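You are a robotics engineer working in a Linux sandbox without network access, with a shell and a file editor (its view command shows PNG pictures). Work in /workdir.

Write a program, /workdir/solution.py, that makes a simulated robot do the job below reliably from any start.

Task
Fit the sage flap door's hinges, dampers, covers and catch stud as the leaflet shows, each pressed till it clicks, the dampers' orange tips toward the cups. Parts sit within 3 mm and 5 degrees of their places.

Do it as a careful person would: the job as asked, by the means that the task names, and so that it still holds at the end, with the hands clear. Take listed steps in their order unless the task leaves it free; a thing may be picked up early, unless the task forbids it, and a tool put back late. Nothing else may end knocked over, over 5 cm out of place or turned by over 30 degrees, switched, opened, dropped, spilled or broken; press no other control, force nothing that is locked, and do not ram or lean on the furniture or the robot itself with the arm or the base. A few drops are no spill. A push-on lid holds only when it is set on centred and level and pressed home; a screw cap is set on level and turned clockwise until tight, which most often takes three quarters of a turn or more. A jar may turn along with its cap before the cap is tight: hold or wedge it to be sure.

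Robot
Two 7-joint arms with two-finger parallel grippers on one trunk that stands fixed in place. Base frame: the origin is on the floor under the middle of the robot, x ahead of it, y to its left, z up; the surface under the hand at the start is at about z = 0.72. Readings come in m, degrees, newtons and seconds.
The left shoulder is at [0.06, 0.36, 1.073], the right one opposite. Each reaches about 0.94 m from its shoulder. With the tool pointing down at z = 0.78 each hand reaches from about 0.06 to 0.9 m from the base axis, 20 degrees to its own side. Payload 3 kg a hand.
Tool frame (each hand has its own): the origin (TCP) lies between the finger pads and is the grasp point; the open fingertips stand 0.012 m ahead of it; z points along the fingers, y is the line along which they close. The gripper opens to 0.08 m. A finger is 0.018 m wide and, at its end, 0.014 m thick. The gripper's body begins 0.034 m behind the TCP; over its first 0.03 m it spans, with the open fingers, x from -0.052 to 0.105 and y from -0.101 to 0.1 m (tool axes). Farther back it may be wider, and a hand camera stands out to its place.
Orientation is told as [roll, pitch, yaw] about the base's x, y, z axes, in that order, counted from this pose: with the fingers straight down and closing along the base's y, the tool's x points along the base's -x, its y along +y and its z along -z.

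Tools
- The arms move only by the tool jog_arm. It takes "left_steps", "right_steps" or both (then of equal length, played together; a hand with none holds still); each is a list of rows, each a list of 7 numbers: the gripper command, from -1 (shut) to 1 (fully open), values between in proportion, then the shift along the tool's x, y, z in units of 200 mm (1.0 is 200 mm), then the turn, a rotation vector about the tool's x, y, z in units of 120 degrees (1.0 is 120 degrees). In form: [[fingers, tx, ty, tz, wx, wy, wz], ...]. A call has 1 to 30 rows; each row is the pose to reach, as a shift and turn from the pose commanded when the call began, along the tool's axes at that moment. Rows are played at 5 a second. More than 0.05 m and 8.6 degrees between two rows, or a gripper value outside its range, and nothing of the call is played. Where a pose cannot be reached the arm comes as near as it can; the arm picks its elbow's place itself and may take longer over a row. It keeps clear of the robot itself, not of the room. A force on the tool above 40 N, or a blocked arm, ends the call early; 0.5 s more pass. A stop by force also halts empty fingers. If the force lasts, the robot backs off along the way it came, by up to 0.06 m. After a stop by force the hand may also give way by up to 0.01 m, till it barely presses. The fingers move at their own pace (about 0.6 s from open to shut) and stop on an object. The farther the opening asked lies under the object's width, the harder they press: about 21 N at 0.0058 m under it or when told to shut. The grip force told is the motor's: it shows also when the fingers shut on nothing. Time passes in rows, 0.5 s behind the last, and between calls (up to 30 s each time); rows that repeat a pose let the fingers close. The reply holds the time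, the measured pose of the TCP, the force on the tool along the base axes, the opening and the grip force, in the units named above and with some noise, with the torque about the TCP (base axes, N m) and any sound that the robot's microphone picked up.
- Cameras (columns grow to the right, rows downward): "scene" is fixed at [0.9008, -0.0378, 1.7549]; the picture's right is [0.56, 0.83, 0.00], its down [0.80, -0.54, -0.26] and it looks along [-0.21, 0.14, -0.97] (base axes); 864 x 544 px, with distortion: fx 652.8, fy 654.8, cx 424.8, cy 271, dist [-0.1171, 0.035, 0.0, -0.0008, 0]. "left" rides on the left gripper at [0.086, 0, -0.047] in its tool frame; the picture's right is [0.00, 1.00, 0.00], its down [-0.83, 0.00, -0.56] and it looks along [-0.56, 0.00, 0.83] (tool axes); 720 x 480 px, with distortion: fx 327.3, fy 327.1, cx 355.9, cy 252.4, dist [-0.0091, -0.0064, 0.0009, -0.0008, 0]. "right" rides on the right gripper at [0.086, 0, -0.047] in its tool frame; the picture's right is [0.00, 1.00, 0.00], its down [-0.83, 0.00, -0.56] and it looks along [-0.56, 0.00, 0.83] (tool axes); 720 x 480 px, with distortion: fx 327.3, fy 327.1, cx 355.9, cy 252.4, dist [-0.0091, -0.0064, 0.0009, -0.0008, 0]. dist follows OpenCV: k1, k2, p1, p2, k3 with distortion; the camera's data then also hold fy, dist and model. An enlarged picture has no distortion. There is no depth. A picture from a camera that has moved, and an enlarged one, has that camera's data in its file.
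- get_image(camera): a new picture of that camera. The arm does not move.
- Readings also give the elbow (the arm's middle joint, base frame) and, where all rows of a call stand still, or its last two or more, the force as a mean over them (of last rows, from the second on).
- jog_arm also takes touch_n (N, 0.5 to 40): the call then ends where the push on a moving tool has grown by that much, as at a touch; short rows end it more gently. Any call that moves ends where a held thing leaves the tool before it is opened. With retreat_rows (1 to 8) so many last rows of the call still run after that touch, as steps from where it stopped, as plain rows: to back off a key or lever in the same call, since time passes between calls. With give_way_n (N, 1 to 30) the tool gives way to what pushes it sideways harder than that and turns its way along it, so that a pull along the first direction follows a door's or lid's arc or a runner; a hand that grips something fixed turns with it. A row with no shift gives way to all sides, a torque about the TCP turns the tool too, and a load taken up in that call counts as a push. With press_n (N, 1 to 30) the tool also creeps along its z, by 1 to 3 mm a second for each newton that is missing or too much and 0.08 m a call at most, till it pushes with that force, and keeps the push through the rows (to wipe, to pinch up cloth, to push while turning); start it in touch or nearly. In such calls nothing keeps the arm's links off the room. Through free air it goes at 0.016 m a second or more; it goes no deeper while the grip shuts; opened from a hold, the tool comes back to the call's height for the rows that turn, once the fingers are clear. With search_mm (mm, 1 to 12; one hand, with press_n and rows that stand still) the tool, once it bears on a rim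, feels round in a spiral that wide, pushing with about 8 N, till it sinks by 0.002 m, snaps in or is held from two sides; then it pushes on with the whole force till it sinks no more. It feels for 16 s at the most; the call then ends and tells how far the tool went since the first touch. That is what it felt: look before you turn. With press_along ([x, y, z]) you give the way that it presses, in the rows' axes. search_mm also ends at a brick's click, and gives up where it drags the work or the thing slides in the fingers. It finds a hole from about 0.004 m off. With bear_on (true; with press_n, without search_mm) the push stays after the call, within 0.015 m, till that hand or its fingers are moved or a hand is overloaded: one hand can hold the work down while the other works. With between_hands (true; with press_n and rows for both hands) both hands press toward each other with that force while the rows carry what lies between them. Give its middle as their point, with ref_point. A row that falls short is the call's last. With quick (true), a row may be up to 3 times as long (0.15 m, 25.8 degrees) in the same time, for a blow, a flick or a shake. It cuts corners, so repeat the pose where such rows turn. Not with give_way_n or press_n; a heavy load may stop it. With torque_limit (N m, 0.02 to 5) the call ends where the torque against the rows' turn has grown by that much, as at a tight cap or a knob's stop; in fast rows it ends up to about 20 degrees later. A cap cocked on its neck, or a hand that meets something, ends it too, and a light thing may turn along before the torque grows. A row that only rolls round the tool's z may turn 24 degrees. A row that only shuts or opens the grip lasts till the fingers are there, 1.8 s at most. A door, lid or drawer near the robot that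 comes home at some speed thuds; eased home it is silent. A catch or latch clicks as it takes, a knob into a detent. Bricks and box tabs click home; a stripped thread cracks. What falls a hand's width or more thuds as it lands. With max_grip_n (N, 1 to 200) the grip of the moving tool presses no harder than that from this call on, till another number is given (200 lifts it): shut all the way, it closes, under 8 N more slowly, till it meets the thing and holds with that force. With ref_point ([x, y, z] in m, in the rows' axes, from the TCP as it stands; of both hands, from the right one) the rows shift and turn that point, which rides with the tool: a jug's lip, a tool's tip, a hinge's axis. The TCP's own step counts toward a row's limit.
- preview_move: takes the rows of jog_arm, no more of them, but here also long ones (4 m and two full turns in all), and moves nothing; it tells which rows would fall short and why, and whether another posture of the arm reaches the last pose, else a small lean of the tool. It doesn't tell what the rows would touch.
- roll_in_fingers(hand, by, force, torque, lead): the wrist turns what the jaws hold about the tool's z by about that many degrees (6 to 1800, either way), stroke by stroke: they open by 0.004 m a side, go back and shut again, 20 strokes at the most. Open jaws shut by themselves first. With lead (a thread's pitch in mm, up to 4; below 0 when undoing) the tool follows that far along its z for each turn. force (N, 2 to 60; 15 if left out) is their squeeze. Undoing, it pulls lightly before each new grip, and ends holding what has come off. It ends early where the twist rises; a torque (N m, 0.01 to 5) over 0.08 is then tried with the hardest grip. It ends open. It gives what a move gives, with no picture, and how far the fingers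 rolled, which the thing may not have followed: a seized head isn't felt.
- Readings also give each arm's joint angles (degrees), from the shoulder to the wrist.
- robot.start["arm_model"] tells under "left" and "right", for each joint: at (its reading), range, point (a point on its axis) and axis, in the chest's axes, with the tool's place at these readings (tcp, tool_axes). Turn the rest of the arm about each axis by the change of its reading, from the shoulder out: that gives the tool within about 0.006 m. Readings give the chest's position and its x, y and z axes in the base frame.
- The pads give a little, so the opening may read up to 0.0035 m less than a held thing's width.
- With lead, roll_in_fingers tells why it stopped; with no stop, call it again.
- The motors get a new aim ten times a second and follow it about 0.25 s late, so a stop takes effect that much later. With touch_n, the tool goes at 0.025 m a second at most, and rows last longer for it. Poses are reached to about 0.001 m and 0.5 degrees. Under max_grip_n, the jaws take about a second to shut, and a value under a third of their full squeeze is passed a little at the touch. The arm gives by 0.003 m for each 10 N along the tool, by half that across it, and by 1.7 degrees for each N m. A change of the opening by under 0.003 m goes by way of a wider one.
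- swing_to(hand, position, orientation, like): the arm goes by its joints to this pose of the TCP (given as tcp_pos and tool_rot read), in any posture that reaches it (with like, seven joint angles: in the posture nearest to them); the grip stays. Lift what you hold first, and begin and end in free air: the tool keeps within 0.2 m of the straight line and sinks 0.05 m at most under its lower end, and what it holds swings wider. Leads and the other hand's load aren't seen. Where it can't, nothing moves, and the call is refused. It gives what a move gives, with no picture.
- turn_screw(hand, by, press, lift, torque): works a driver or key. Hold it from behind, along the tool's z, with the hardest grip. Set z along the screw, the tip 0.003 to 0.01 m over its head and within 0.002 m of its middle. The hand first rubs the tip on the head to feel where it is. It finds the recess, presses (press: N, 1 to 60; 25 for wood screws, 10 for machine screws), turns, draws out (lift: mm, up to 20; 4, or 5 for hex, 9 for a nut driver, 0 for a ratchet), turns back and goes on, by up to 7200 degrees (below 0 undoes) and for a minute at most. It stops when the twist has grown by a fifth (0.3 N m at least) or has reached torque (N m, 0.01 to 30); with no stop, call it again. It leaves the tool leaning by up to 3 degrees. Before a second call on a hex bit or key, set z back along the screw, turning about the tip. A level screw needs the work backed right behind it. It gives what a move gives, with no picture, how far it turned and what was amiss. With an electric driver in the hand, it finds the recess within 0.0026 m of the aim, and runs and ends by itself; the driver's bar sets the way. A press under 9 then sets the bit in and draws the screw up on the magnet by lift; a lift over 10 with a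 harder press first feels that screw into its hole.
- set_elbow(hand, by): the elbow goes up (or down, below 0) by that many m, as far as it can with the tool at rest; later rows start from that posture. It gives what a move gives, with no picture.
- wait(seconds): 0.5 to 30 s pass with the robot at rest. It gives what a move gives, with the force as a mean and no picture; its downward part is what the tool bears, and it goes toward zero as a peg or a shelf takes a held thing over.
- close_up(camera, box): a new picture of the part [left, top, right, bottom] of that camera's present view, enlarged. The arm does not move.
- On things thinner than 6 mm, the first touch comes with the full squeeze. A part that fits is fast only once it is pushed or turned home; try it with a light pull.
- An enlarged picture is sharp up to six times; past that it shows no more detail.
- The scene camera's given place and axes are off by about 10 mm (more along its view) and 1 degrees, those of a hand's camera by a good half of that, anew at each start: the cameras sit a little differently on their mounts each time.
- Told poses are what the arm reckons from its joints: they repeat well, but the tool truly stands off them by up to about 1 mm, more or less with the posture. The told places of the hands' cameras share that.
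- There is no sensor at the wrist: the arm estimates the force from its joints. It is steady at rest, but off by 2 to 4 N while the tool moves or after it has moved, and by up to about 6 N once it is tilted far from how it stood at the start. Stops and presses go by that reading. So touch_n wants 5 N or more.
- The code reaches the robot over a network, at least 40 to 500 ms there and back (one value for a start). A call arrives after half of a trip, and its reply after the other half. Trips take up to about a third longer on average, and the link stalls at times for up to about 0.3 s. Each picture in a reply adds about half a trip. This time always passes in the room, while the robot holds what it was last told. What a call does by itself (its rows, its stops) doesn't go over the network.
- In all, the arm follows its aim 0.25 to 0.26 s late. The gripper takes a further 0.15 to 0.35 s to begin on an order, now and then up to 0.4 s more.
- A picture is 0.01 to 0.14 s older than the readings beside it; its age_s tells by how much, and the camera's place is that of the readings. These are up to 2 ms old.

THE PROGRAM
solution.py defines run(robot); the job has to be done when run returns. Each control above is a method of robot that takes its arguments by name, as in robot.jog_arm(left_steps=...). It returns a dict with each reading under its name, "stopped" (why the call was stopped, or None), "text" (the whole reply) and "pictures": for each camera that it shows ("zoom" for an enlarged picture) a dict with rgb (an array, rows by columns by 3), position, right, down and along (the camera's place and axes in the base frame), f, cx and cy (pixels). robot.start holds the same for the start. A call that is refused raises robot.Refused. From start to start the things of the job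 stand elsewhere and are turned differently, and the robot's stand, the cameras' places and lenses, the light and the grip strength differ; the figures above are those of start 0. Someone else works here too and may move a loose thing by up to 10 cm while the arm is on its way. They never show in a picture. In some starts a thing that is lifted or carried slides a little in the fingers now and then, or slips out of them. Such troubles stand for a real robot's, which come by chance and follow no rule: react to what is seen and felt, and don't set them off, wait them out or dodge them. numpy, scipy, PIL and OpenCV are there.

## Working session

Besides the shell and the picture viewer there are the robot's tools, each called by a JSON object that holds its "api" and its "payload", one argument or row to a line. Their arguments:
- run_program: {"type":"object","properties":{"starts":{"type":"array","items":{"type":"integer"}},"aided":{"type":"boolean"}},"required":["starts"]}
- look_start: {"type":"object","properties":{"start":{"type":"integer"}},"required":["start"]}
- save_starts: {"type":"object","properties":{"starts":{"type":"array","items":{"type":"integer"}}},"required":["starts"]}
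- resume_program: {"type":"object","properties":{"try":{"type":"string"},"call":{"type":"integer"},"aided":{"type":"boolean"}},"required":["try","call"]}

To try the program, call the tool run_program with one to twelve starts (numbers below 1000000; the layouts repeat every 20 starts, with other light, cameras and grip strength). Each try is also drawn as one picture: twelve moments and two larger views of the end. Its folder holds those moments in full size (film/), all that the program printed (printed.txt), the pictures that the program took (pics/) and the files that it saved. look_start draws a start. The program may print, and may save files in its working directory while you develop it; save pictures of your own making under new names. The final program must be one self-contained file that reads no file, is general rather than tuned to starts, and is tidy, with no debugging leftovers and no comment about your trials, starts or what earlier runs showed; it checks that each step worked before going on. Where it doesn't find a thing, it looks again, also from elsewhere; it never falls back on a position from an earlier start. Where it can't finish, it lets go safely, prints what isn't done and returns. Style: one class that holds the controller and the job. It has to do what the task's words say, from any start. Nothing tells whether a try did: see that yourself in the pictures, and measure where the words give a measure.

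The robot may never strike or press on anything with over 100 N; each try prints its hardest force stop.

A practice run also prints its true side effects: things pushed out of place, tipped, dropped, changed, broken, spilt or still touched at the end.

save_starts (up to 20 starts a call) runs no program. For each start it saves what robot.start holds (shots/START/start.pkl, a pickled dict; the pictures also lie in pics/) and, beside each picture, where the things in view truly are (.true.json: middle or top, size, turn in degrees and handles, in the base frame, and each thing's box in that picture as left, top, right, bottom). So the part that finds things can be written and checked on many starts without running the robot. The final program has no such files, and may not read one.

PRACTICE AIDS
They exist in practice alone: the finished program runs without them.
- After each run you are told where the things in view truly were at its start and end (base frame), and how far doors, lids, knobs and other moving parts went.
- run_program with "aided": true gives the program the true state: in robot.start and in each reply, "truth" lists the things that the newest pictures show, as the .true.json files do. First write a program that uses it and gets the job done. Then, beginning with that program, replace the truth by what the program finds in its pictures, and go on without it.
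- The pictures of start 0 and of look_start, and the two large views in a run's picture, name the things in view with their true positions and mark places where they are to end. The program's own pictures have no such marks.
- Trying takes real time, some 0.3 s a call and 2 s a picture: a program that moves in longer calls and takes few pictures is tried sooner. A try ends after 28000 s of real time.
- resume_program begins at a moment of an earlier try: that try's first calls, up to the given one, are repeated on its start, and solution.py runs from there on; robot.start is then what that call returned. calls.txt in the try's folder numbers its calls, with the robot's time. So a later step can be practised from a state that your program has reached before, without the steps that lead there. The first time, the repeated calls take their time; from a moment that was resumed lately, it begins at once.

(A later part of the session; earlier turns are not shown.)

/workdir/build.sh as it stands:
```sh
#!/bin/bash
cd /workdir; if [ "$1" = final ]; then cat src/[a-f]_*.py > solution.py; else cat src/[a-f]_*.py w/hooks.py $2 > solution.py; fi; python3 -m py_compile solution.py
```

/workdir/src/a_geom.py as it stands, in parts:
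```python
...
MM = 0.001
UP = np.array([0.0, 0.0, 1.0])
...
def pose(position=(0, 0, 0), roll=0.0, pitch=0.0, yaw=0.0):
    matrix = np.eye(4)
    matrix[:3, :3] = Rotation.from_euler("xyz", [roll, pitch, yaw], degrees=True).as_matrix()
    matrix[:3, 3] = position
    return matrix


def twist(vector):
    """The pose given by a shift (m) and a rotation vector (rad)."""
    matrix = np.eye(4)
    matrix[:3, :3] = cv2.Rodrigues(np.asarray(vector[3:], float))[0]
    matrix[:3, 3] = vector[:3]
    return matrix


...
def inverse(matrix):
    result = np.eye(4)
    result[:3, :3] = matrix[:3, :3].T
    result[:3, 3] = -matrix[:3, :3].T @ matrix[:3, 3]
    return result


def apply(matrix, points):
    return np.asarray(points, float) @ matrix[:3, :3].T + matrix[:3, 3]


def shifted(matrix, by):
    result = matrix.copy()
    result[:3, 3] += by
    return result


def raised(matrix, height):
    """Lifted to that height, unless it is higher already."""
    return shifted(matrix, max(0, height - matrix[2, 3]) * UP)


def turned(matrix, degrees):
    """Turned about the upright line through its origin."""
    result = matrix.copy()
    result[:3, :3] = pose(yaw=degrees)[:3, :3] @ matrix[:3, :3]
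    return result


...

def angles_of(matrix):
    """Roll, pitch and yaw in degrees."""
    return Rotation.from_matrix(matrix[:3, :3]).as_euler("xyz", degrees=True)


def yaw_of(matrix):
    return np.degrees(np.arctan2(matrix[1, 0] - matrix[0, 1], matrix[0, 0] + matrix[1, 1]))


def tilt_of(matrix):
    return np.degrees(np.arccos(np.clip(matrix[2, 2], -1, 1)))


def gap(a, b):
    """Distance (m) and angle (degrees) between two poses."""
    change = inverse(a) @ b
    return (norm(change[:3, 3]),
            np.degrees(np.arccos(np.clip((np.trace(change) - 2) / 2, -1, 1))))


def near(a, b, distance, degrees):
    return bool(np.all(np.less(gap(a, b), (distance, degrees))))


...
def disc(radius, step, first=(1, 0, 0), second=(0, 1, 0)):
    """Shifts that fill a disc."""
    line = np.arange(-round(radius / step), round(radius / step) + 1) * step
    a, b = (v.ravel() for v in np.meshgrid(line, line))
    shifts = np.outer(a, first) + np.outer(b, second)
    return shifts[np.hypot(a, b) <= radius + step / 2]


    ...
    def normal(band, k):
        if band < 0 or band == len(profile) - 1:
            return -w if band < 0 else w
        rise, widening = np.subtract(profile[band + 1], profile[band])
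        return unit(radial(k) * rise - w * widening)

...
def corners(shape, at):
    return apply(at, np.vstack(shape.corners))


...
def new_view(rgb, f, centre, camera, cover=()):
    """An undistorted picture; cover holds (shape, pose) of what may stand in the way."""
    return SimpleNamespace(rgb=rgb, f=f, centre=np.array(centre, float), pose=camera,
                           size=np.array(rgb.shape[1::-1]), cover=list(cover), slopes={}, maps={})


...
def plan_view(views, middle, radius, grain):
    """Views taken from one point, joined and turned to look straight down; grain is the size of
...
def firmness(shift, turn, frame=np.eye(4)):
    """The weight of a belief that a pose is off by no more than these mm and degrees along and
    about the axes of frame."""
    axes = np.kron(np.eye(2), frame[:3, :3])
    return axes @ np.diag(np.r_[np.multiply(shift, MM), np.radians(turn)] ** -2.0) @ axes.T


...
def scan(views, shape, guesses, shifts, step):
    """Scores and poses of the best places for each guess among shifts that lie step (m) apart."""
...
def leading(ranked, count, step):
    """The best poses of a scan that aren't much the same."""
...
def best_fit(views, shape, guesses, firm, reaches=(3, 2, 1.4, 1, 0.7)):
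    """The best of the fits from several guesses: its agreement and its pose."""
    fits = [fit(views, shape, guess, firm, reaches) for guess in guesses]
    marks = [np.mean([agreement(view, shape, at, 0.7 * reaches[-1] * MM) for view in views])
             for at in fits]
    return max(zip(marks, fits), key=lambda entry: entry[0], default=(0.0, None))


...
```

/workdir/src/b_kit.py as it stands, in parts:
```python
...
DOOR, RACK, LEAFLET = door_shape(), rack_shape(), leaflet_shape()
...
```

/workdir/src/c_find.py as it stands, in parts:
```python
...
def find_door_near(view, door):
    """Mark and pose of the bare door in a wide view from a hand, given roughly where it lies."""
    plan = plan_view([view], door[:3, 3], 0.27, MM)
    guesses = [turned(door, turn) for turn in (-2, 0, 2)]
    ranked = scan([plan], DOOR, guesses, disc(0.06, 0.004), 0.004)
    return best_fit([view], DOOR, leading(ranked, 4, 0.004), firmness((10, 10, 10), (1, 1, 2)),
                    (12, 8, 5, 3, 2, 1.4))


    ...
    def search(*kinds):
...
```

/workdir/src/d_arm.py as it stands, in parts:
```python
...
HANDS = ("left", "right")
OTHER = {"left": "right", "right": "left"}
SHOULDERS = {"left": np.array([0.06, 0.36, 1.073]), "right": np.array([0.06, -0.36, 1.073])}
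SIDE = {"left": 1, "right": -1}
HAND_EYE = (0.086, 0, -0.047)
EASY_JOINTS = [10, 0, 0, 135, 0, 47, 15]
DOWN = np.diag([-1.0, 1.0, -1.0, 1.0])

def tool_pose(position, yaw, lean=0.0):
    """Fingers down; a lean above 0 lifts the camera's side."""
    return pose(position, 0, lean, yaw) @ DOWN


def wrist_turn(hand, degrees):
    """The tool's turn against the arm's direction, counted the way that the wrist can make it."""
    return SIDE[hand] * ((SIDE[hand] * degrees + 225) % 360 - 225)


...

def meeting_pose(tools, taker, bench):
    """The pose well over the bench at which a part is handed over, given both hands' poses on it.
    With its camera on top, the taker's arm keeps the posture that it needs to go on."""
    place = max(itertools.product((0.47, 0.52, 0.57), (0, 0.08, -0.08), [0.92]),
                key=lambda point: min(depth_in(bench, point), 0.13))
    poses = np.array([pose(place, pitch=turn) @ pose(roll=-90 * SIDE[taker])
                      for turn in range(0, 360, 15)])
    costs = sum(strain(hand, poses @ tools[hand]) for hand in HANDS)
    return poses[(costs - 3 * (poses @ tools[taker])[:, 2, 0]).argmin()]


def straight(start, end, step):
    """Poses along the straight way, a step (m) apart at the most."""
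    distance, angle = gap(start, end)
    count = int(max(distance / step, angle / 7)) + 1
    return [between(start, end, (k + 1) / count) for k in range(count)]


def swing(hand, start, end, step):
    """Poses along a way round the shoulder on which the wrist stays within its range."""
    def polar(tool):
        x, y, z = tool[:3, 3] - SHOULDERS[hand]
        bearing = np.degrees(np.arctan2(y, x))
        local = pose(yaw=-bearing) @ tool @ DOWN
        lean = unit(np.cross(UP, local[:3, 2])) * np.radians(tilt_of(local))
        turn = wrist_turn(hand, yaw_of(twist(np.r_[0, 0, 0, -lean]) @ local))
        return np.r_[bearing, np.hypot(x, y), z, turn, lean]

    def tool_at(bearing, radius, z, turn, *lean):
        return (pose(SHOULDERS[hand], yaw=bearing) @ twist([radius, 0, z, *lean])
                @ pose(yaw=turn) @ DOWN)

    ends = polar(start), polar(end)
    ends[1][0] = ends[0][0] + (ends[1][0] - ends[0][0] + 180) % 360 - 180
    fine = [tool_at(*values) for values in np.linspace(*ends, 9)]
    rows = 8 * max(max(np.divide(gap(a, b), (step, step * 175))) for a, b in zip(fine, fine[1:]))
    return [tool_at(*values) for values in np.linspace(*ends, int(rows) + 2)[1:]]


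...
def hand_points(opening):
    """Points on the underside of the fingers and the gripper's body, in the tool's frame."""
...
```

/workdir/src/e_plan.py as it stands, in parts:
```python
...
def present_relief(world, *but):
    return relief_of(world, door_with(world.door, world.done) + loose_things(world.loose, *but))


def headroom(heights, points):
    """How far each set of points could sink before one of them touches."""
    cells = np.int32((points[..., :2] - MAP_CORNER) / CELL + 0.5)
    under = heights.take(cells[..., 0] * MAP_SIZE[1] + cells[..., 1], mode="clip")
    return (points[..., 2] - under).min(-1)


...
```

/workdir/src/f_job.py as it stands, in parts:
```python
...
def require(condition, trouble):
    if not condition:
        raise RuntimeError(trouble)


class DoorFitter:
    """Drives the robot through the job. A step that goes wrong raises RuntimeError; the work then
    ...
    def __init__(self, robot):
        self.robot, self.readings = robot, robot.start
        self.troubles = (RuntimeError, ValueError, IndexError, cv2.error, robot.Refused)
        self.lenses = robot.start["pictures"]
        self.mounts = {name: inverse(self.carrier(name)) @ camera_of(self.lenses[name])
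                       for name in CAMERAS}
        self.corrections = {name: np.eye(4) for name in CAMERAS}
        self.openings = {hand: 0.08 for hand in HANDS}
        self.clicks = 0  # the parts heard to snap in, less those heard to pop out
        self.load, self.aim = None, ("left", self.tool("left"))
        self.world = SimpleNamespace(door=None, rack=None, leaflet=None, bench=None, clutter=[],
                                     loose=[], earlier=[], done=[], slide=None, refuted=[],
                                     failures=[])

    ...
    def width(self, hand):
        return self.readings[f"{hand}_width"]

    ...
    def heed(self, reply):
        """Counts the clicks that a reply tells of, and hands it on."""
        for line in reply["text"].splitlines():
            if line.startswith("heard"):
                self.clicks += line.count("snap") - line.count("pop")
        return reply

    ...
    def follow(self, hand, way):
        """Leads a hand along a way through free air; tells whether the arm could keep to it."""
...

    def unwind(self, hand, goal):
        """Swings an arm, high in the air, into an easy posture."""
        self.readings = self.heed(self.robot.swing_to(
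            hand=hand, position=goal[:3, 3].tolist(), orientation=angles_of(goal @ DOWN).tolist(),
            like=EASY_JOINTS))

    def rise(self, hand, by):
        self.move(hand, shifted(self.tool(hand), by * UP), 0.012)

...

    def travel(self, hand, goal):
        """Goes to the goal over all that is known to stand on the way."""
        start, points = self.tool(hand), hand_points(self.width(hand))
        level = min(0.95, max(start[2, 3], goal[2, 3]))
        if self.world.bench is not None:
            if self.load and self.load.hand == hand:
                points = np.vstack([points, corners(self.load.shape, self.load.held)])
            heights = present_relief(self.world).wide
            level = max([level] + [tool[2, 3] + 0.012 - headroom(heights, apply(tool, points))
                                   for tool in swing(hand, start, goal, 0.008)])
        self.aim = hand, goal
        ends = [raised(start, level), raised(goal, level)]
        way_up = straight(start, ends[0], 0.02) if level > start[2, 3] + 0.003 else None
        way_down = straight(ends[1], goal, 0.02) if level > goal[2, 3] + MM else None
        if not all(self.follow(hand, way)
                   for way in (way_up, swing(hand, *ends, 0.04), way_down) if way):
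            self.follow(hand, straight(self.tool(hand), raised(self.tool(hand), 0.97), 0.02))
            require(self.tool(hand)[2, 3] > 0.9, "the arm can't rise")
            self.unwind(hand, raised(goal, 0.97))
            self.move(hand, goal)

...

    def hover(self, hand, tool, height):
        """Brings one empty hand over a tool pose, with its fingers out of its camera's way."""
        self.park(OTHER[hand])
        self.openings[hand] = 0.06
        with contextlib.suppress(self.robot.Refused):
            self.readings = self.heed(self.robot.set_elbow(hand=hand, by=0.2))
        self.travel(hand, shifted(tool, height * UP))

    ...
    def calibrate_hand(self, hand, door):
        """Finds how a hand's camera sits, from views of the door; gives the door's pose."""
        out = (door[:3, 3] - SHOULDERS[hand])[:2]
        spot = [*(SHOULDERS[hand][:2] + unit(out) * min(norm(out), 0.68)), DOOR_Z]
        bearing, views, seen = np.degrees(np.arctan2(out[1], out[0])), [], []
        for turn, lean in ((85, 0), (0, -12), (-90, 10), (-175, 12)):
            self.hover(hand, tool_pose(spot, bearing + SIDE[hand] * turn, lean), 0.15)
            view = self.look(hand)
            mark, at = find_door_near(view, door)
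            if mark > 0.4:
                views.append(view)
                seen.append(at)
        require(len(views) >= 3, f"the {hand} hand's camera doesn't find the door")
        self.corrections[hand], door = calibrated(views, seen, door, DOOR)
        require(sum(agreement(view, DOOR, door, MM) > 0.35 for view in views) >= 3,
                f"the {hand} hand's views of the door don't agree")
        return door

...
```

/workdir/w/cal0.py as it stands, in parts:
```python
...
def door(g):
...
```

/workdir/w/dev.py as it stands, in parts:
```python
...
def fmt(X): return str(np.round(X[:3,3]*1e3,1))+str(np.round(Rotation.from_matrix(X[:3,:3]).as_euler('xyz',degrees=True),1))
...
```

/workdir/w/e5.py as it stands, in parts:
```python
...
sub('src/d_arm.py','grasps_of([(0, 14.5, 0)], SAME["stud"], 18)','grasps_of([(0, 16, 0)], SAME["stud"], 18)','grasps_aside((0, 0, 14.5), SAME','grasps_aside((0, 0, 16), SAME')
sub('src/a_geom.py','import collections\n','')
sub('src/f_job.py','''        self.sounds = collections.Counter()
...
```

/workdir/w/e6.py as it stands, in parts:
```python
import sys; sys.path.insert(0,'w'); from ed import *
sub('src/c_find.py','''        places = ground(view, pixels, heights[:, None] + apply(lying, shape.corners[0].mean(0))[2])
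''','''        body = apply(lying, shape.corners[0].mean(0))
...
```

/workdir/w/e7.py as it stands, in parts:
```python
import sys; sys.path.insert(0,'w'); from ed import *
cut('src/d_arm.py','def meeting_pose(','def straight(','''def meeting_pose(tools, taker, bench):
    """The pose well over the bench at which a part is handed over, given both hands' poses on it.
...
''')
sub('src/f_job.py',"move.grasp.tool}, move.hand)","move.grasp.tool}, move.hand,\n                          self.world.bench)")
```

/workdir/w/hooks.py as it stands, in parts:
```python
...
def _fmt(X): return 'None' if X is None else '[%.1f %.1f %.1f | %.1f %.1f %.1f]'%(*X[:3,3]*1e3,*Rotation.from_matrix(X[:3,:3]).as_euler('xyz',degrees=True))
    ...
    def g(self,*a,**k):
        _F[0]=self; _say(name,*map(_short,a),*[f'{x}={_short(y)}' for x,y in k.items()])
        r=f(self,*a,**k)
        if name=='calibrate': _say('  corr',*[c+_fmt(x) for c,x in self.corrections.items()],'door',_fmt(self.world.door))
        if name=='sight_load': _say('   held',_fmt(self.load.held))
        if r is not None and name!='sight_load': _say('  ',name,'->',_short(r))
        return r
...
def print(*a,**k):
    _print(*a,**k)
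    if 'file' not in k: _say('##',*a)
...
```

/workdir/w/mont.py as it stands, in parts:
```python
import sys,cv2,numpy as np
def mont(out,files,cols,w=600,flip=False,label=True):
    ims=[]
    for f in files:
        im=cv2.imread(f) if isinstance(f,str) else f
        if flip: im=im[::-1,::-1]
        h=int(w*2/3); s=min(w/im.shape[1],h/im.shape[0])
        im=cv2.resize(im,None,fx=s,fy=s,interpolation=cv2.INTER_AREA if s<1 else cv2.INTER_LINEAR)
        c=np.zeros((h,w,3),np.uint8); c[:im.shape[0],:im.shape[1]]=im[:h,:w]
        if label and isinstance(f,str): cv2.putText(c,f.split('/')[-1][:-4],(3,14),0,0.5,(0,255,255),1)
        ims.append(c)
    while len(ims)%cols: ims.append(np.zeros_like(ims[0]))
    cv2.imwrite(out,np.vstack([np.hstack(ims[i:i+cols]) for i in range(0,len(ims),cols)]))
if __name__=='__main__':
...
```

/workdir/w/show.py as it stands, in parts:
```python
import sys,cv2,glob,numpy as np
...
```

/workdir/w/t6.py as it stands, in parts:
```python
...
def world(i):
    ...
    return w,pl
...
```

```bash
cd /workdir; for f in runs/02[3-9]_*/log.txt runs/03*_*/log.txt; do grep -B3 -H " unwind " $f | grep -A0 -B3 "unwind [a-z]* \[[^2]" | grep "unwind [a-z]* \[[^2]\|play" | sed 's/  */ /g; s/runs.//; s/.log.txt//' | cut -c1-190; done | head -70
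```

```text
025_start161- 647.4 play left 10 {} left [ 3.4 67.8 12.3] 33.2deg z 962.3 F [-0.7, -1.4, -0.4] w 0.0324 J [163.7, -79.9, -91.3, 101.2, -73.5, 64.4, 16.1]
025_start161- 648.3 play left 5 {} left [ 3. 67.7 12.4] 33.1deg z 962.4 F [-0.6, -1.5, -0.7] w 0.0324 J [163.7, -79.9, -91.3, 101.2, -73.4, 64.3, 16.1]
025_start161: 649.3 unwind left [494.0 -235.7 970.0 | 180.0 0.0 89.6]
025_start161- 650.3 play left 6 {} left [ 3.1 67.8 19.9] 33.1deg z 969.9 F [-1.7, -0.8, -0.5] w 0.0324 J [163.7, -79.4, -90.8, 101.0, -72.8, 64.8, 16.0]
025_start161- 651.1 play left 5 {} left [ 3.1 67.8 20. ] 33.1deg z 970.0 F [-1.6, -0.8, -0.5] w 0.0324 J [163.7, -79.4, -90.8, 101.0, -72.8, 64.8, 16.0]
025_start161: 652.2 unwind left [494.0 -235.7 970.0 | 180.0 0.0 89.6]
025_start161- 779.1 play left 10 {} left [ 4.7 47.2 10.3] 26.5deg z 960.3 F [0.2, -0.1, 0.0] w 0.0322 J [163.7, -76.9, -91.8, 102.7, -72.1, 67.5, 13.0]
025_start161- 780.0 play left 4 {} left [ 4.2 47. 10.4] 26.5deg z 960.4 F [0.6, -0.1, -0.1] w 0.0322 J [163.7, -76.8, -91.8, 102.8, -72.0, 67.4, 12.9]
025_start161: 781.0 unwind left [479.2 -205.6 970.0 | 180.0 0.0 89.7]
025_start161- 782.0 play left 5 {} left [ 4.1 47. 19.5] 26.5deg z 969.5 F [-1.0, 0.0, -0.7] w 0.0322 J [163.7, -76.2, -91.1, 102.6, -71.2, 68.0, 12.8]
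025_start161- 782.8 play left 4 {} left [ 4.1 47. 19.5] 26.5deg z 969.5 F [-0.9, -0.1, -0.8] w 0.0322 J [163.7, -76.2, -91.1, 102.6, -71.2, 68.0, 12.8]
025_start161: 783.8 unwind left [479.2 -205.6 970.0 | 180.0 0.0 89.7]
025_start169- 582.3 play left 15 {} left [0.4 3.2 1.1] 1.6deg z 951.1 F [-0.2, 0.6, 0.3] w 0.0168
025_start169- 583.2 play left 1 {} left [-0.4 3.1 1. ] 1.7deg z 951.0 F [-0.5, 0.2, 0.8] w 0.0168
025_start169: 584.4 unwind left [517.0 -99.6 970.0 | -180.0 0.0 -159.6]
025_start173- 671.0 play right 12 {} left [ -1.3 -34.3 8.6] 28.3deg z 958.6 F [-0.5, 1.3, 0.3] w 0.032 J [163.7, -74.4, -93.0, 101.1, -71.0, 69.3, -30.6]
025_start173- 672.0 play right 5 {} left [ -1.5 -34.1 8.7] 27.9deg z 958.7 F [0.3, 0.3, -0.7] w 0.032 J [163.7, -76.4, -91.7, 100.9, -72.7, 71.0, -30.8]
025_start173: 673.2 unwind right [502.8 179.5 970.0 | 180.0 0.0 -43.0]
025_start173- 674.4 play right 5 {} left [ -1.5 -34.2 20. ] 27.8deg z 970.0 F [-0.4, 1.4, -1.5] w 0.032 J [163.7, -75.7, -90.9, 100.6, -71.8, 71.7, -30.9]
025_start173- 675.4 play right 4 {} left [ -1.4 -34.2 20. ] 27.8deg z 970.0 F [-0.6, 1.5, -1.5] w 0.032 J [163.7, -75.7, -90.9, 100.6, -71.8, 71.7, -30.9]
025_start173: 676.5 unwind right [502.8 179.5 970.0 | 180.0 0.0 -43.0]
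031_start203-1082.8 play right 15 {} left [ 30.4 -67.6 10.9] 22.7deg z 960.9 F [1.4, 0.6, 1.2] w 0.0446 J [96.6, -98.8, -109.9, 149.5, -50.4, 13.5, -209.0]
031_start203-1083.5 play right 4 {} left [ 28.5 -63. 10.9] 21.9deg z 960.9 F [2.5, 2.2, 1.3] w 0.0446 J [97.2, -98.9, -110.1, 149.5, -50.9, 13.3, -209.5]
031_start203:1084.5 unwind right [468.8 -68.7 970.0 | -90.3 -75.1 -0.5]
031_start203-1121.4 play right 4 {} left [-17.2 -1.8 -1.5] 24.3deg z 919.6 F [1.9, 0.7, 0.0] w 0.0324 J [-30.2, 34.1, 61.7, 129.5, 89.7, 29.5, 118.9]
031_start203-1122.2 play right 4 {} left [ 0. 0.4 -48.9] 0.0deg z 921.1 F [1.1, 1.0, -0.6] w 0.0324 J [-30.4, 33.8, 61.8, 129.5, 89.7, 29.6, 119.2]
031_start203-1123.1 play right 3 {} left [ -0.1 -0. -45.7] 0.1deg z 924.3 F [0.9, 1.8, 0.1] w 0.0324 J [-31.5, 34.2, 63.1, 129.7, 89.1, 29.0, 119.6]
031_start203:1123.1 unwind right [673.7 7.1 970.0 | 180.0 0.0 142.7]
031_start203-1124.8 play right 12 {} left [-55. -6.2 -0.1] 80.2deg z 924.2 F [0.6, 1.3, 0.1] w 0.0324 J [-31.5, 34.2, 63.3, 129.7, 90.0, 28.6, 119.1]
031_start203-1125.6 play right 4 {} left [ 0.2 0.2 -43.8] 0.1deg z 926.2 F [1.3, 1.0, 0.4] w 0.0324 J [-32.8, 35.1, 64.8, 129.8, 89.2, 27.5, 119.4]
031_start203-1126.4 play right 3 {} left [ -1. 0.4 -40.9] 0.1deg z 929.1 F [2.2, 1.5, -0.1] w 0.0324 J [-32.5, 33.9, 64.5, 130.1, 89.7, 28.3, 119.7]
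031_start203:1126.4 unwind right [673.7 7.1 970.0 | 180.0 0.0 142.7]
```

```bash
cd /workdir; python3 w/show.py 031_start208 2 3 4 5; ls w/x6.py; cat w/x6.py | head -40
```

```text
w/x6.py
def run(robot):
    f=DoorFitter.__new__(DoorFitter); f.robot=robot; f.readings=robot.wait(seconds=0.5); f.troubles=(RuntimeError,robot.Refused)
    f.openings={h:0.06 for h in HANDS}; f.clicks=0; f.load=None
    f.world=w=SimpleNamespace(door=pose((0.6639,-0.0169,0.7408),yaw=-72.9),rack=None,leaflet=None,bench=np.zeros((3,2)),clutter=[],loose=[],done=list(SITES),failures=[],slide=None)
    for site in SITES[::-1]:
        tools,costs=site_reach(w.door,site); hand,grasp=np.unravel_index(costs.argmin(),costs.shape)
        f.hover(HANDS[hand],tools[grasp],0.045); f.press_on(HANDS[hand],site); print(site.name,f.clicks)
    f.park(*HANDS)
```

View /workdir/w/a.png

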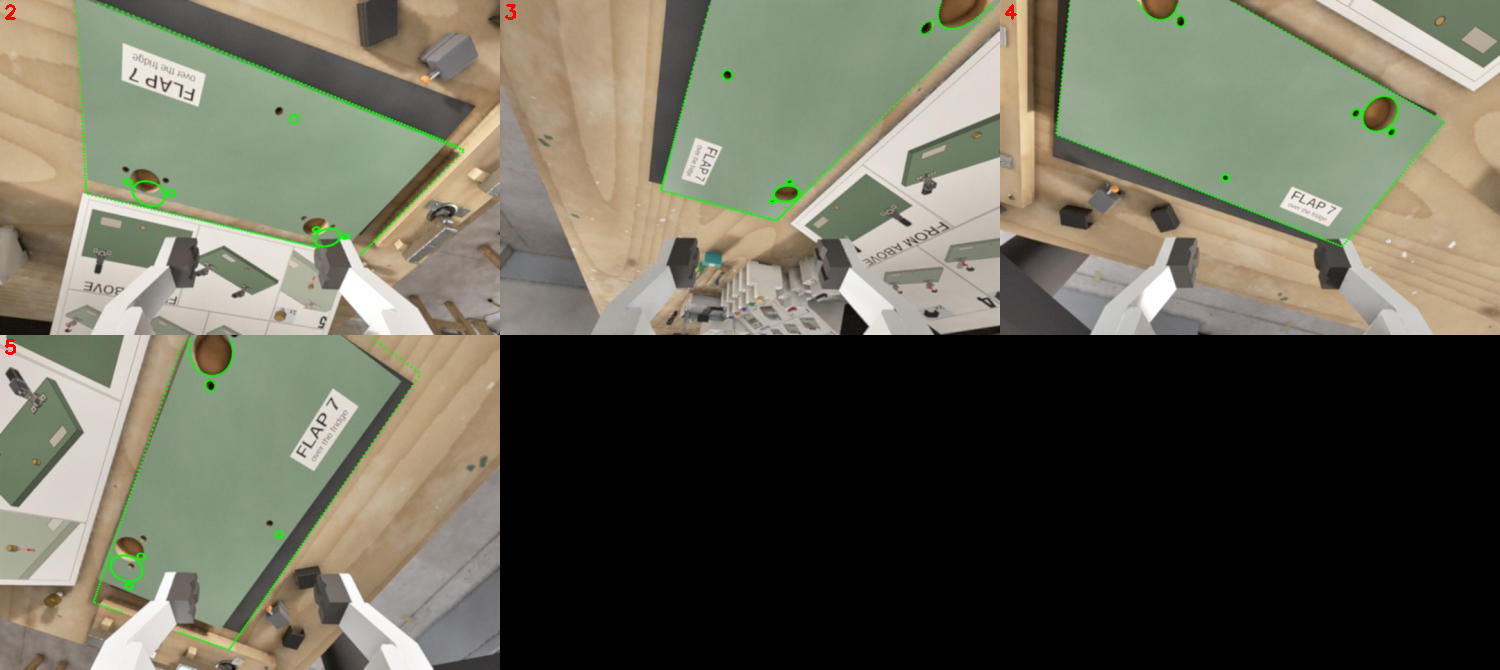

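```bash
cd /workdir; export OMP_NUM_THREADS=1 OPENBLAS_NUM_THREADS=1; python3 - <<'E'
import glob,re,numpy as np
S=[];H=[];D=[]
for f in glob.glob('runs/0*/log.txt'):
    t=open(f).read(); m=re.search(r'corr scene\[(.*?)\] left\[(.*?)\] right\[(.*?)\] door \[(.*?)\]',t); g=re.search(r'calibrate_hand left \[(.*?)\]',t)
    if m and g:
        v=[np.array(x.replace('|','').split(),float) for x in m.groups()]; S.append(v[0]); H+=v[1:3]; D.append(np.array(g.group(1).replace('|','').split(),float)-v[3])
for n,a in (('scene',S),('hand',H),('door guess',D)):
    a=np.array(a); print(n,len(a),'std',a.std(0).round(1),'max',np.abs(a).max(0).round(1))
ms=[]
for f in glob.glob('runs/0[23]*/log.txt'):
    m=[float(x) for x in re.findall(r'fit o\d+_door (\d\.\d+)',open(f).read())[:8]]
    if m and min(m)<0.55: print(f,m)
    ms+=m
print(len(ms),np.percentile(ms,[0,1,5,50]))
E
```

```text
scene 64 std [ 9.8  7.2 12.4  0.5  0.5  0.6] max [24.7 15.5 34.2  2.1  1.4  1.5]
hand 128 std [3.4 3.7 7.  0.4 0.4 0.4] max [ 8.7 12.2 20.4  1.   1.2  1.2]
door guess 64 std [16.  15.   0.1  0.1  0.   0.6] max [37.9 67.2  0.5  0.2  0.1  1.6]
runs/030_start192/log.txt [0.75, 0.73, 0.47, 0.75, 0.78, 0.77, 0.8, 0.81]
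runs/031_start208/log.txt [0.4, 0.73, 0.76, 0.37]
396 [0.37   0.6685 0.7    0.78  ]
```

```bash
cd /workdir; export OMP_NUM_THREADS=1 OPENBLAS_NUM_THREADS=1; cat w/dev.py | head -30; cat > w/t18.py <<'E'
import sys,glob,pickle,time,re
exec(''.join(open(f).read() for f in sorted(glob.glob('/workdir/src/[a-f]_*.py'))))
def load(fn):
    b,shape,starts,at=pickle.load(open(fn,'rb')); return new_view(cv2.imdecode(b['rgb'],1),b['f'],b['centre'],b['pose'],b['cover']),at
def new(view, door):
    plan = plan_view([view], door[:3, 3], 0.3, MM)
    guesses = [shifted(turned(door, turn), rise * UP) for turn in (-2, 0, 2) for rise in (-0.02, -0.01, 0, 0.01, 0.02)]
    ranked = scan([plan], DOOR, guesses, disc(0.09, 0.004), 0.004)
    return best_fit([view], DOOR, leading(ranked, 6, 0.004), firmness((10, 10, 10), (1, 1, 2)),
                    (12, 8, 5, 3, 2, 1.4))
rng=np.random.default_rng(0); res=[]
for d in ['031_start208','030_start192']+[x.split('/')[-1] for x in sorted(glob.glob('/workdir/runs/03[01]_*'))]:
    t=open(f'/workdir/runs/{d}/log.txt').read(); g=np.array(re.search(r'calibrate_hand left \[(.*?)\]',t).group(1).replace('|','').split(),float)
    row=[]
    for fn in sorted(glob.glob(f'/workdir/runs/{d}/o*_door.pkl'))[:8]:
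        v,at=load(fn); door=pose(g[:3]*MM,yaw=g[5])
        if len(res)>=12:
            v.pose=v.pose@pose(rng.normal(0,1,3)*[3,3,8]*np.array(MM),*rng.normal(0,0.4,3)); door=turned(shifted(door,np.r_[rng.normal(0,0.018,2),0]),rng.normal(0,0.7))
        a=find_door_near(v,door)[0]; t0=time.time(); b=new(v,door)[0]; res.append((a,b,time.time()-t0)); row.append('%.2f/%.2f'%(a,b))
    print(d,*row)
r=np.array(res); print((r[:,:2]<0.55).sum(0),len(r),r[:,2].mean())
E
timeout 570 python3 w/t18.py
```

```text
import sys,pickle,glob,json,time
sys.path.insert(0,'/workdir/w')
import numpy as np,cv2
for _f in sorted(glob.glob('/workdir/src/[a-e]_*.py')): exec(compile(open(_f).read(),_f,'exec'))
from mont import mont
np.set_printoptions(precision=2,suppress=True,linewidth=170)
def V(p,corr=np.eye(4),cover=()): return new_view(p['rgb'],p['f'],(p['cx'],p['cy']),camera_of(p)@corr,cover)
def draw(v,items,k=1,gamma=0.7):
    im=np.ascontiguousarray(v.rgb[:,:,::-1])
    im=(255*(im/255.)**gamma).astype(np.uint8)
    for sh,T in items:
        _,px,n=edges(v,sh,T)
        for p in px: cv2.circle(im,(int(p[0]*16),int(p[1]*16)),int(16*k),(0,255,0),-1,cv2.LINE_AA,4)
    return im
def fmt(X): return str(np.round(X[:3,3]*1e3,1))+str(np.round(Rotation.from_matrix(X[:3,:3]).as_euler('xyz',degrees=True),1))
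def unbare(d):
    v=new_view(cv2.imdecode(d['rgb'],1),d['f'],d['centre'],d['pose'],d['cover']); v.tool=d['tool']; return v
def survey_of(f):
    d,w=pickle.load(open(f,'rb')); w=SimpleNamespace(**w); w.done=[s for s in SITES if s.name in w.done]; w.failures=[]; return unbare(d),w
031_start208 0.40/0.67 0.73/0.73 0.37/0.76 0.37/0.75
030_start192 0.75/0.75 0.73/0.73 0.47/0.77 0.75/0.75 0.78/0.78 0.77/0.77 0.80/0.80 0.81/0.81
030_start190 0.73/0.73 0.67/0.67 0.77/0.77 0.77/0.77 0.78/0.78 0.75/0.75 0.80/0.80 0.33/0.80
030_start191 0.31/0.72 0.71/0.71 0.80/0.80 0.49/0.81 0.75/0.75 0.72/0.72 0.72/0.72 0.80/0.80
030_start192 0.75/0.75 0.73/0.73 0.39/0.75 0.75/0.75 0.78/0.78 0.77/0.77 0.80/0.80 0.81/0.81
030_start193 0.74/0.74 0.77/0.77 0.81/0.81 0.80/0.80 0.76/0.76 0.73/0.73 0.77/0.77 0.81/0.81
030_start196 0.68/0.68 0.73/0.73 0.78/0.78 0.78/0.78 0.79/0.79 0.77/0.77 0.79/0.79 0.80/0.80
030_start205 0.75/0.75 0.72/0.72 0.79/0.79 0.80/0.80 0.71/0.71 0.33/0.69 0.72/0.72 0.77/0.77
030_start206 0.79/0.79 0.75/0.75 0.45/0.78 0.79/0.79 0.80/0.80 0.79/0.79 0.76/0.76 0.80/0.80
030_start207 0.79/0.79 0.77/0.77 0.78/0.78 0.79/0.79 0.77/0.77 0.70/0.70 0.77/0.77 0.78/0.78
031_start201 0.79/0.79 0.77/0.77 0.27/0.81 0.81/0.81 0.72/0.72 0.74/0.74 0.73/0.73 0.76/0.76
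031_start203 0.74/0.74 0.71/0.71 0.75/0.75 0.75/0.75 0.75/0.75 0.76/0.76 0.76/0.76 0.78/0.78
031_start204 0.75/0.75 0.70/0.70 0.76/0.76 0.75/0.75 0.77/0.77 0.76/0.76 0.78/0.78 0.80/0.80
031_start208 0.38/0.67 0.35/0.73 0.36/0.76 0.75/0.75
031_start209 0.78/0.78 0.75/0.75 0.44/0.79 0.77/0.77 0.76/0.76 0.78/0.78 0.78/0.78 0.79/0.79
031_start214 0.78/0.78 0.78/0.78 0.81/0.81 0.79/0.79 0.73/0.73 0.75/0.75 0.34/0.77 0.79/0.79
[16  0] 120 0.6000431756178538
```

```bash
cd /workdir; python3 - <<'E'
import sys; sys.path.insert(0,'w'); from ed import *
sub('src/c_find.py',
'''    plan = plan_view([view], door[:3, 3], 0.27, MM)
    guesses = [turned(door, turn) for turn in (-2, 0, 2)]
    ranked = scan([plan], DOOR, guesses, disc(0.06, 0.004), 0.004)
    return best_fit([view], DOOR, leading(ranked, 4, 0.004),''',
'''    plan = plan_view([view], door[:3, 3], 0.3, MM)
    guesses = [shifted(turned(door, turn), rise * MM * UP)
               for turn in (-2, 0, 2) for rise in range(-20, 21, 10)]
    ranked = scan([plan], DOOR, guesses, disc(0.09, 0.004), 0.004)
    return best_fit([view], DOOR, leading(ranked, 6, 0.004),''')
sub('src/f_job.py','''            if mark > 0.4:
                views.append(view)''','''            if mark > 0.5:
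                views.append(view)''')
E
cat > w/t19.py <<'E'
from dev import *
s=pickle.load(open(glob.glob('/workdir/shots/*/start.pkl')[0],'rb')); M=s['arm_model']
print({k:v for k,v in s.items() if k.startswith('chest')})
def tool_of(model, angles):
    tool = pose(model["tcp"])
    tool[:3, :3] = np.transpose(model["tool_axes"])
    for k in range(6,-1,-1):
        about = pose(model["point"][k]); turn=np.radians(angles[k]-model["at"][k])*np.array(model["axis"][k])
        tool = about @ twist(np.r_[0, 0, 0, turn]) @ inverse(about) @ tool
    return pose((0,0,1.073))@tool
REST=np.array([-23, -29, -37, 145, -20, 60, -1])
for h,J in (('left',[106.0, 29.7, -34.1, 116.6, -19.5, 62.4, -45.3]),('right',[-30.2, 34.1, 61.7, 129.5, 89.7, 29.5, 118.9]),('right',[97.2, -98.9, -110.1, 149.5, -50.9, 13.3, -209.5]),('left',[163.7, -79.9, -91.3, 101.2, -73.5, 64.4, 16.1]),('left',[61, 28, -41, 139, 118, 98, 24]),('left',[122, -86, -102, 141, 49, 13, -57])):
  for G in (REST,EASY_JOINTS):
    print(h,J)
    print('   ',*[str(np.round(tool_of(M[h],q)[:3,3]*100).astype(int))+'%d'%(180-tilt_of(tool_of(M[h],q))) for q in np.linspace(J,G,9)])
E
cd w; python3 t19.py
```

```text
{'chest position': [0.0, -0.0001, 1.073], 'chest axes': [[1.0, 0.0, 0.0], [0.0, 1.0, 0.0], [0.0, 0.0, 1.0]]}
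left [106.0, 29.7, -34.1, 116.6, -19.5, 62.4, -45.3]
    [ 29 -11  87]40 [41 -2 91]35 [49  9 93]30 [53 22 96]25 [54 36 98]20 [ 50  48 100]15 [ 44  59 102]10 [ 35  67 104]5 [ 25  72 105]0
left [106.0, 29.7, -34.1, 116.6, -19.5, 62.4, -45.3]
    [ 29 -11  87]40 [34 -7 87]34 [38 -3 88]29 [42  1 89]23 [46  5 90]18 [49 10 91]14 [51 16 93]9 [53 21 95]5 [55 27 97]2
right [-30.2, 34.1, 61.7, 129.5, 89.7, 29.5, 118.9]
    [52  0 92]66 [ 55 -10  89]55 [ 57 -21  89]44 [ 57 -32  91]34 [ 55 -43  94]24 [ 50 -53  98]15 [ 43 -62 102]8 [ 34 -68 105]3 [ 25 -72 105]0
right [-30.2, 34.1, 61.7, 129.5, 89.7, 29.5, 118.9]
    [52  0 92]66 [52 -2 90]59 [52 -5 88]51 [52 -8 88]43 [ 53 -12  88]34 [ 53 -16  90]26 [ 54 -19  91]17 [ 54 -23  94]8 [ 55 -27  97]2
right [97.2, -98.9, -110.1, 149.5, -50.9, 13.3, -209.5]
    [ 50 -13  96]81 [ 55 -27  99]73 [ 55 -40 103]64 [ 52 -50 106]55 [ 48 -59 108]45 [ 42 -65 110]34 [ 36 -69 110]23 [ 31 -71 108]12 [ 25 -72 105]0
right [97.2, -98.9, -110.1, 149.5, -50.9, 13.3, -209.5]
    [ 50 -13  96]81 [ 56 -25 103]72 [ 57 -34 110]64 [ 57 -38 116]55 [ 56 -38 120]46 [ 56 -36 119]36 [ 57 -33 115]25 [ 56 -30 106]12 [ 55 -27  97]2
left [163.7, -79.9, -91.3, 101.2, -73.5, 64.4, 16.1]
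    [ 50 -17  96]23 [ 61   0 105]27 [ 65  17 112]28 [ 64  33 117]28 [ 59  46 119]26 [ 52  56 118]22 [ 44  64 116]16 [ 35  69 111]9 [ 25  72 105]0
left [163.7, -79.9, -91.3, 101.2, -73.5, 64.4, 16.1]
    [ 50 -17  96]23 [ 58  -5 112]31 [ 59   5 124]37 [ 56  11 131]39 [ 54  14 133]37 [ 54  14 128]31 [ 55  17 120]22 [ 56  21 108]11 [55 27 97]2
left [61, 28, -41, 139, 118, 98, 24]
    [47  1 92]90 [48  9 94]84 [48 17 95]76 [47 26 96]67 [45 35 97]56 [42 45 98]44 [38 55 99]30 [ 32  64 102]15 [ 25  72 105]0
left [61, 28, -41, 139, 118, 98, 24]
    [47  1 92]90 [44  3 91]82 [42  5 90]74 [42  9 89]65 [42 12 89]55 [44 16 89]43 [47 20 90]30 [51 24 93]16 [55 27 97]2
left [122, -86, -102, 141, 49, 13, -57]
    [47  1 92]90 [ 56  14 101]90 [ 58  27 108]86 [ 57  39 112]77 [ 53  48 114]66 [ 48  55 114]51 [ 42  62 112]35 [ 35  68 109]17 [ 25  72 105]0
left [122, -86, -102, 141, 49, 13, -57]
    [47  1 92]90 [ 56  11 104]88 [ 58  19 115]83 [ 57  23 121]74 [ 56  24 124]61 [ 56  23 121]46 [ 56  23 115]30 [ 56  25 106]13 [55 27 97]2
```

```bash
cd /workdir; export OMP_NUM_THREADS=1 OPENBLAS_NUM_THREADS=1; grep -n "wrist_turn\|EASY_JOINTS\|unwind" src/*.py w/hooks.py w/t11.py w/t15.py; python3 - <<'E'
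import sys; sys.path.insert(0,'w'); from ed import *
cut('src/d_arm.py','def wrist_turn(','def meeting_pose(',
'''def tool_at(model, angles):
    """The tool's pose in the chest's frame at these joint angles."""
    tool = pose(model["tcp"])
    tool[:3, :3] = np.transpose(model["tool_axes"])
    turns = np.radians(np.subtract(angles, model["at"]))[:, None] * model["axis"]
    for joint, turn in zip(map(pose, model["point"][::-1]), turns[::-1]):
        tool = joint @ twist(np.r_[0, 0, 0, turn]) @ inverse(joint) @ tool
    return tool


def posture(hand, tools):
    """For tool poses, how far the arm is stretched (m), and the tool's turn against the arm's
    direction, counted the way that the wrist can make it."""
    arm = tools[..., :3, 3] - 0.207 * tools[..., :3, 2] - SHOULDERS[hand]
    x, y, z = np.moveaxis(np.einsum("...ij,...i->...j", tools[..., :3, :3], arm), -1, 0)
    return (np.hypot(np.hypot(x, y) - 0.088, z),
            wrapped(np.degrees(np.arctan2(-y, -x)), -45 * SIDE[hand]))


def strain(hand, tools):
    """The cost of reaching tool poses: near 0 where it is easy, infinite where it can't be done."""
    stretch, turn = posture(hand, tools)
    turn = np.abs(turn + 45 * SIDE[hand])
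    across = norm(tools[..., :2, 3] - SHOULDERS[OTHER[hand]][:2], axis=-1)
    cost = (stretch / 2 + np.maximum(stretch - 0.66, 0) / 0.04 + np.maximum(turn - 130, 0) / 40
            + np.maximum(0.42 - across, 0) / 0.1)
    possible = (stretch < 0.703) & (stretch > 0.24) & (turn < 152) & (across > 0.34)
    return np.where(possible, cost, np.inf)


''')
sub('src/d_arm.py',
'EASY_JOINTS = [10, 0, 0, 135, 0, 47, 15]\n',
'READY_JOINTS = [10, 0, 0, 135, 0, 47, 15]\nPARKED_JOINTS = [-23, -29, -37, 145, -20, 60, -1]\n',
'''        turn = wrist_turn(hand, yaw_of(twist(np.r_[0, 0, 0, -lean]) @ local))
''','''        turn = wrapped(yaw_of(twist(np.r_[0, 0, 0, -lean]) @ local), posture(hand, tool)[1])
''',
'''    def tool_at(bearing, radius, z, turn, *lean):''','''    def unpolar(bearing, radius, z, turn, *lean):''',
'''    ends[1][0] = ends[0][0] + (ends[1][0] - ends[0][0] + 180) % 360 - 180
    fine = [tool_at(*values)''','''    ends[1][0] = wrapped(ends[1][0], ends[0][0])
    fine = [unpolar(*values)''',
'''    return [tool_at(*values) for values in np.linspace(*ends, int''','''    return [unpolar(*values) for values in np.linspace(*ends, int''')
sub('src/a_geom.py','''def angles_of(matrix):''','''def wrapped(degrees, middle):
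    """The same direction, told within half a turn of middle."""
    return middle + (degrees - middle + 180) % 360 - 180


def angles_of(matrix):''')
cut('src/f_job.py','    def unwind(self','    def rise(self',
'''    def unwind(self, hand, joints):
        """Leads an arm by its joints, high in the air, into a posture; this frees it from limits."""
        start, chest = self.readings[f"{hand}_joint angles"], pose(self.readings["chest position"])
        count = int(np.abs(np.subtract(joints, start)).max() / 30) + 2
        for angles in np.linspace(start, joints, count)[1:]:
            goal = raised(chest @ tool_at(self.arms[hand], angles), 0.95)
            self.readings = self.heed(self.robot.swing_to(
                hand=hand, position=goal[:3, 3].tolist(),
                orientation=angles_of(goal @ DOWN).tolist(), like=angles.tolist()))

''')
cut('src/f_job.py','    def travel(self','    def hover(self',
'''    def route(self, hand, goal):
        """The ways up, across and down that lead to the goal over all that is known."""
        start, points = self.tool(hand), hand_points(self.width(hand))
        level = min(0.95, max(start[2, 3], goal[2, 3]))
        if self.world.bench is not None:
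            if self.load and self.load.hand == hand:
                points = np.vstack([points, corners(self.load.shape, self.load.held)])
            heights = present_relief(self.world).wide
            level = max([level] + [tool[2, 3] + 0.012 - headroom(heights, apply(tool, points))
                                   for tool in swing(hand, start, goal, 0.008)])
        ends = [raised(start, level), raised(goal, level)]
        up = [straight(start, ends[0], 0.02)] if level > start[2, 3] + 0.003 else []
        down = [straight(ends[1], goal, 0.02)] if level > goal[2, 3] + MM else []
        return up + [swing(hand, *ends, 0.04)] + down

    def travel(self, hand, goal):
        """Goes to the goal; an arm that meets a limit sets out anew from an easy posture."""
        def arrives():
            return all(self.follow(hand, way) for way in self.route(hand, goal))

        self.aim = hand, goal
        if not arrives():
            self.follow(hand, straight(self.tool(hand), raised(self.tool(hand), 0.95), 0.02))
            self.unwind(hand, READY_JOINTS)
            require(arrives(), f"the {hand} arm can't get there")

    def park(self, *hands):
        """Takes hands aside, out of each other's way and out of the scene camera's view."""
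        for hand in hands:
            aside = tool_pose((0.25, 0.72 * SIDE[hand], 1.05), 45 * SIDE[hand])
            if not near(self.tool(hand), aside, 0.03, 5):
                self.travel(hand, aside)
                with contextlib.suppress(self.robot.Refused):
                    self.unwind(hand, PARKED_JOINTS)

''')
sub('src/f_job.py','''        self.lenses = robot.start["pictures"]
''','''        self.lenses, self.arms = robot.start["pictures"], robot.start["arm_model"]
''')
E
cat > w/t19.py <<'E'
from dev import *
s=pickle.load(open(glob.glob('/workdir/shots/*/start.pkl')[0],'rb')); M=s['arm_model']
for h in HANDS:
    print(fmt(tool_at(M[h],PARKED_JOINTS)),fmt(tool_at(M[h],READY_JOINTS)),gap(pose((0,0,1.073))@tool_at(M[h],PARKED_JOINTS),tool_pose((0.25, 0.72 * SIDE[h], 1.05), 45 * SIDE[h])))
for f in sorted(glob.glob('/workdir/shots/*/start.pkl'))[:20]:
    t=pickle.load(open(f,'rb')); print(t['chest position'],np.round(tool_at(t['arm_model']['left'],PARKED_JOINTS)[:3,3]*1e3),end=' ')
g=pose((0.4688,-0.0687,0.95),-90.3,-75.1,-0.5); a=tool_pose((0.25, -0.72, 1.05), -45)
print(posture('right',np.array(swing('right',a,g,0.04)))[1])
open('/workdir/w/model.txt','w').write(repr(M))
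E
cd w; python3 t19.py; tail -12 ../runs/031_start201/calls.txt; tail -32 ../runs/031_start203/calls.txt | head -12
```

```text
src/d_arm.py:10:EASY_JOINTS = [10, 0, 0, 135, 0, 47, 15]
src/d_arm.py:19:def wrist_turn(hand, degrees):
src/d_arm.py:29:    turn = np.abs(SIDE[hand] * wrist_turn(hand, np.degrees(np.arctan2(-y, -x))) + 45)
src/d_arm.py:62:        turn = wrist_turn(hand, yaw_of(twist(np.r_[0, 0, 0, -lean]) @ local))
src/f_job.py:78:    def unwind(self, hand, goal):
src/f_job.py:82:            like=EASY_JOINTS))
src/f_job.py:114:            self.unwind(hand, raised(goal, 0.97))
src/f_job.py:124:                    self.unwind(hand, aside)
[250.2 722.3 -20.4][ 179.7    0.4 -134.8] [ 545.6  274.4 -107.2][ 179.5   -1.9 -175. ] (np.float64(0.0034749043731606647), np.float64(0.5192466596492699))
[ 250.2 -722.4  -20.5][-179.7    0.4  134.8] [ 545.6 -274.4 -107.2][-179.5   -1.9  175. ] (np.float64(0.0034775117022796246), np.float64(0.5243420212000742))
[-0.0, -0.0001, 1.073] [250. 722. -20.] [0.0, -0.0, 1.073] [250. 722. -20.] [-0.0002, 0.0001, 1.0731] [250. 722. -20.] [-0.0001, -0.0, 1.0731] [250. 722. -20.] [0.0, -0.0001, 1.0729] [250. 722. -20.] [0.0001, -0.0001, 1.073] [250. 722. -20.] [0.0, 0.0, 1.0729] [250. 722. -20.] [-0.0, 0.0002, 1.073] [250. 722. -20.] [-0.0001, -0.0001, 1.0727] [250. 722. -20.] [0.0001, -0.0, 1.073] [250. 722. -20.] [-0.0, -0.0001, 1.0731] [250. 722. -20.] [-0.0, 0.0, 1.0729] [250. 722. -20.] [-0.0, -0.0, 1.0731] [250. 722. -20.] [0.0, -0.0001, 1.073] [250. 722. -20.] [0.0, -0.0002, 1.073] [250. 722. -20.] [-0.0, 0.0002, 1.0731] [250. 722. -20.] [0.0001, 0.0001, 1.073] [250. 722. -20.] [-0.0, 0.0, 1.073] [250. 722. -20.] [-0.0001, -0.0001, 1.0731] [250. 722. -20.] [-0.0001, -0.0, 1.073] [250. 722. -20.] [ 11.92   6.78   1.76  -3.13  -7.9  -12.53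 -17.04 -21.42 -25.66 -29.76 -33.72 -37.54 -41.21 -44.74 -48.13 -51.38 -54.51 -57.51 -60.42 -63.23 -65.97 -68.66 -71.32 -73.99
 -76.67 -79.4  -82.19 -85.07 -88.05]
325 710.2 s close_up
326 713.9 s jog_arm
327 714.7 s jog_arm
328 715.7 s jog_arm
329 716.6 s jog_arm
330 718.0 s jog_arm
331 718.9 s jog_arm
332 719.7 s jog_arm
333 720.6 s jog_arm
334 721.5 s jog_arm
335 722.4 s jog_arm
336 723.3 s jog_arm
492 1092.2 s swing_to
493 1093.6 s jog_arm
494 1096.0 s jog_arm
495 1097.9 s jog_arm
496 1099.5 s jog_arm
497 1101.3 s jog_arm
498 1102.5 s jog_arm
499 1105.5 s jog_arm
500 1108.3 s jog_arm
501 1111.1 s jog_arm
502 1117.5 s swing_to
503 1120.6 s jog_arm
```

```bash
cd /workdir; cat > w/x7.py <<E
MODEL=$(cat w/model.txt)
def run(robot):
    f=DoorFitter.__new__(DoorFitter); f.robot=robot; f.readings=robot.wait(seconds=0.5); f.troubles=(RuntimeError,robot.Refused); f.arms=MODEL
    f.openings={h:(0.06 if f.width(h)>0.04 else 0) for h in HANDS}; f.clicks=0; f.load=None
    f.world=SimpleNamespace(bench=None)
    J=lambda h: np.round(f.readings[h+'_joint angles']).astype(int).tolist()
    h=min(HANDS,key=lambda h:abs(f.tool(h)[1,3])); print(h,J(h),_fmt(f.tool(h)))
    sw=robot.swing_to
    f.heed=lambda r:(print('   ',r['time_s'],np.round(r[h+'_joint angles']).astype(int).tolist(),r[h+'_tcp_pos'],r['stopped']),r)[1]
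    try: f.travel(h,tool_pose((0.6737,0.007,0.85),-37.3))
    except f.troubles as e: print('!',e)
    print(J(h),_fmt(f.tool(h)))
    try: f.park(h)
    except f.troubles as e: print('!',e)
    print(J(h),_fmt(f.tool(h)))
E
./build.sh dev w/x7.py
```

```text
(no output)
```

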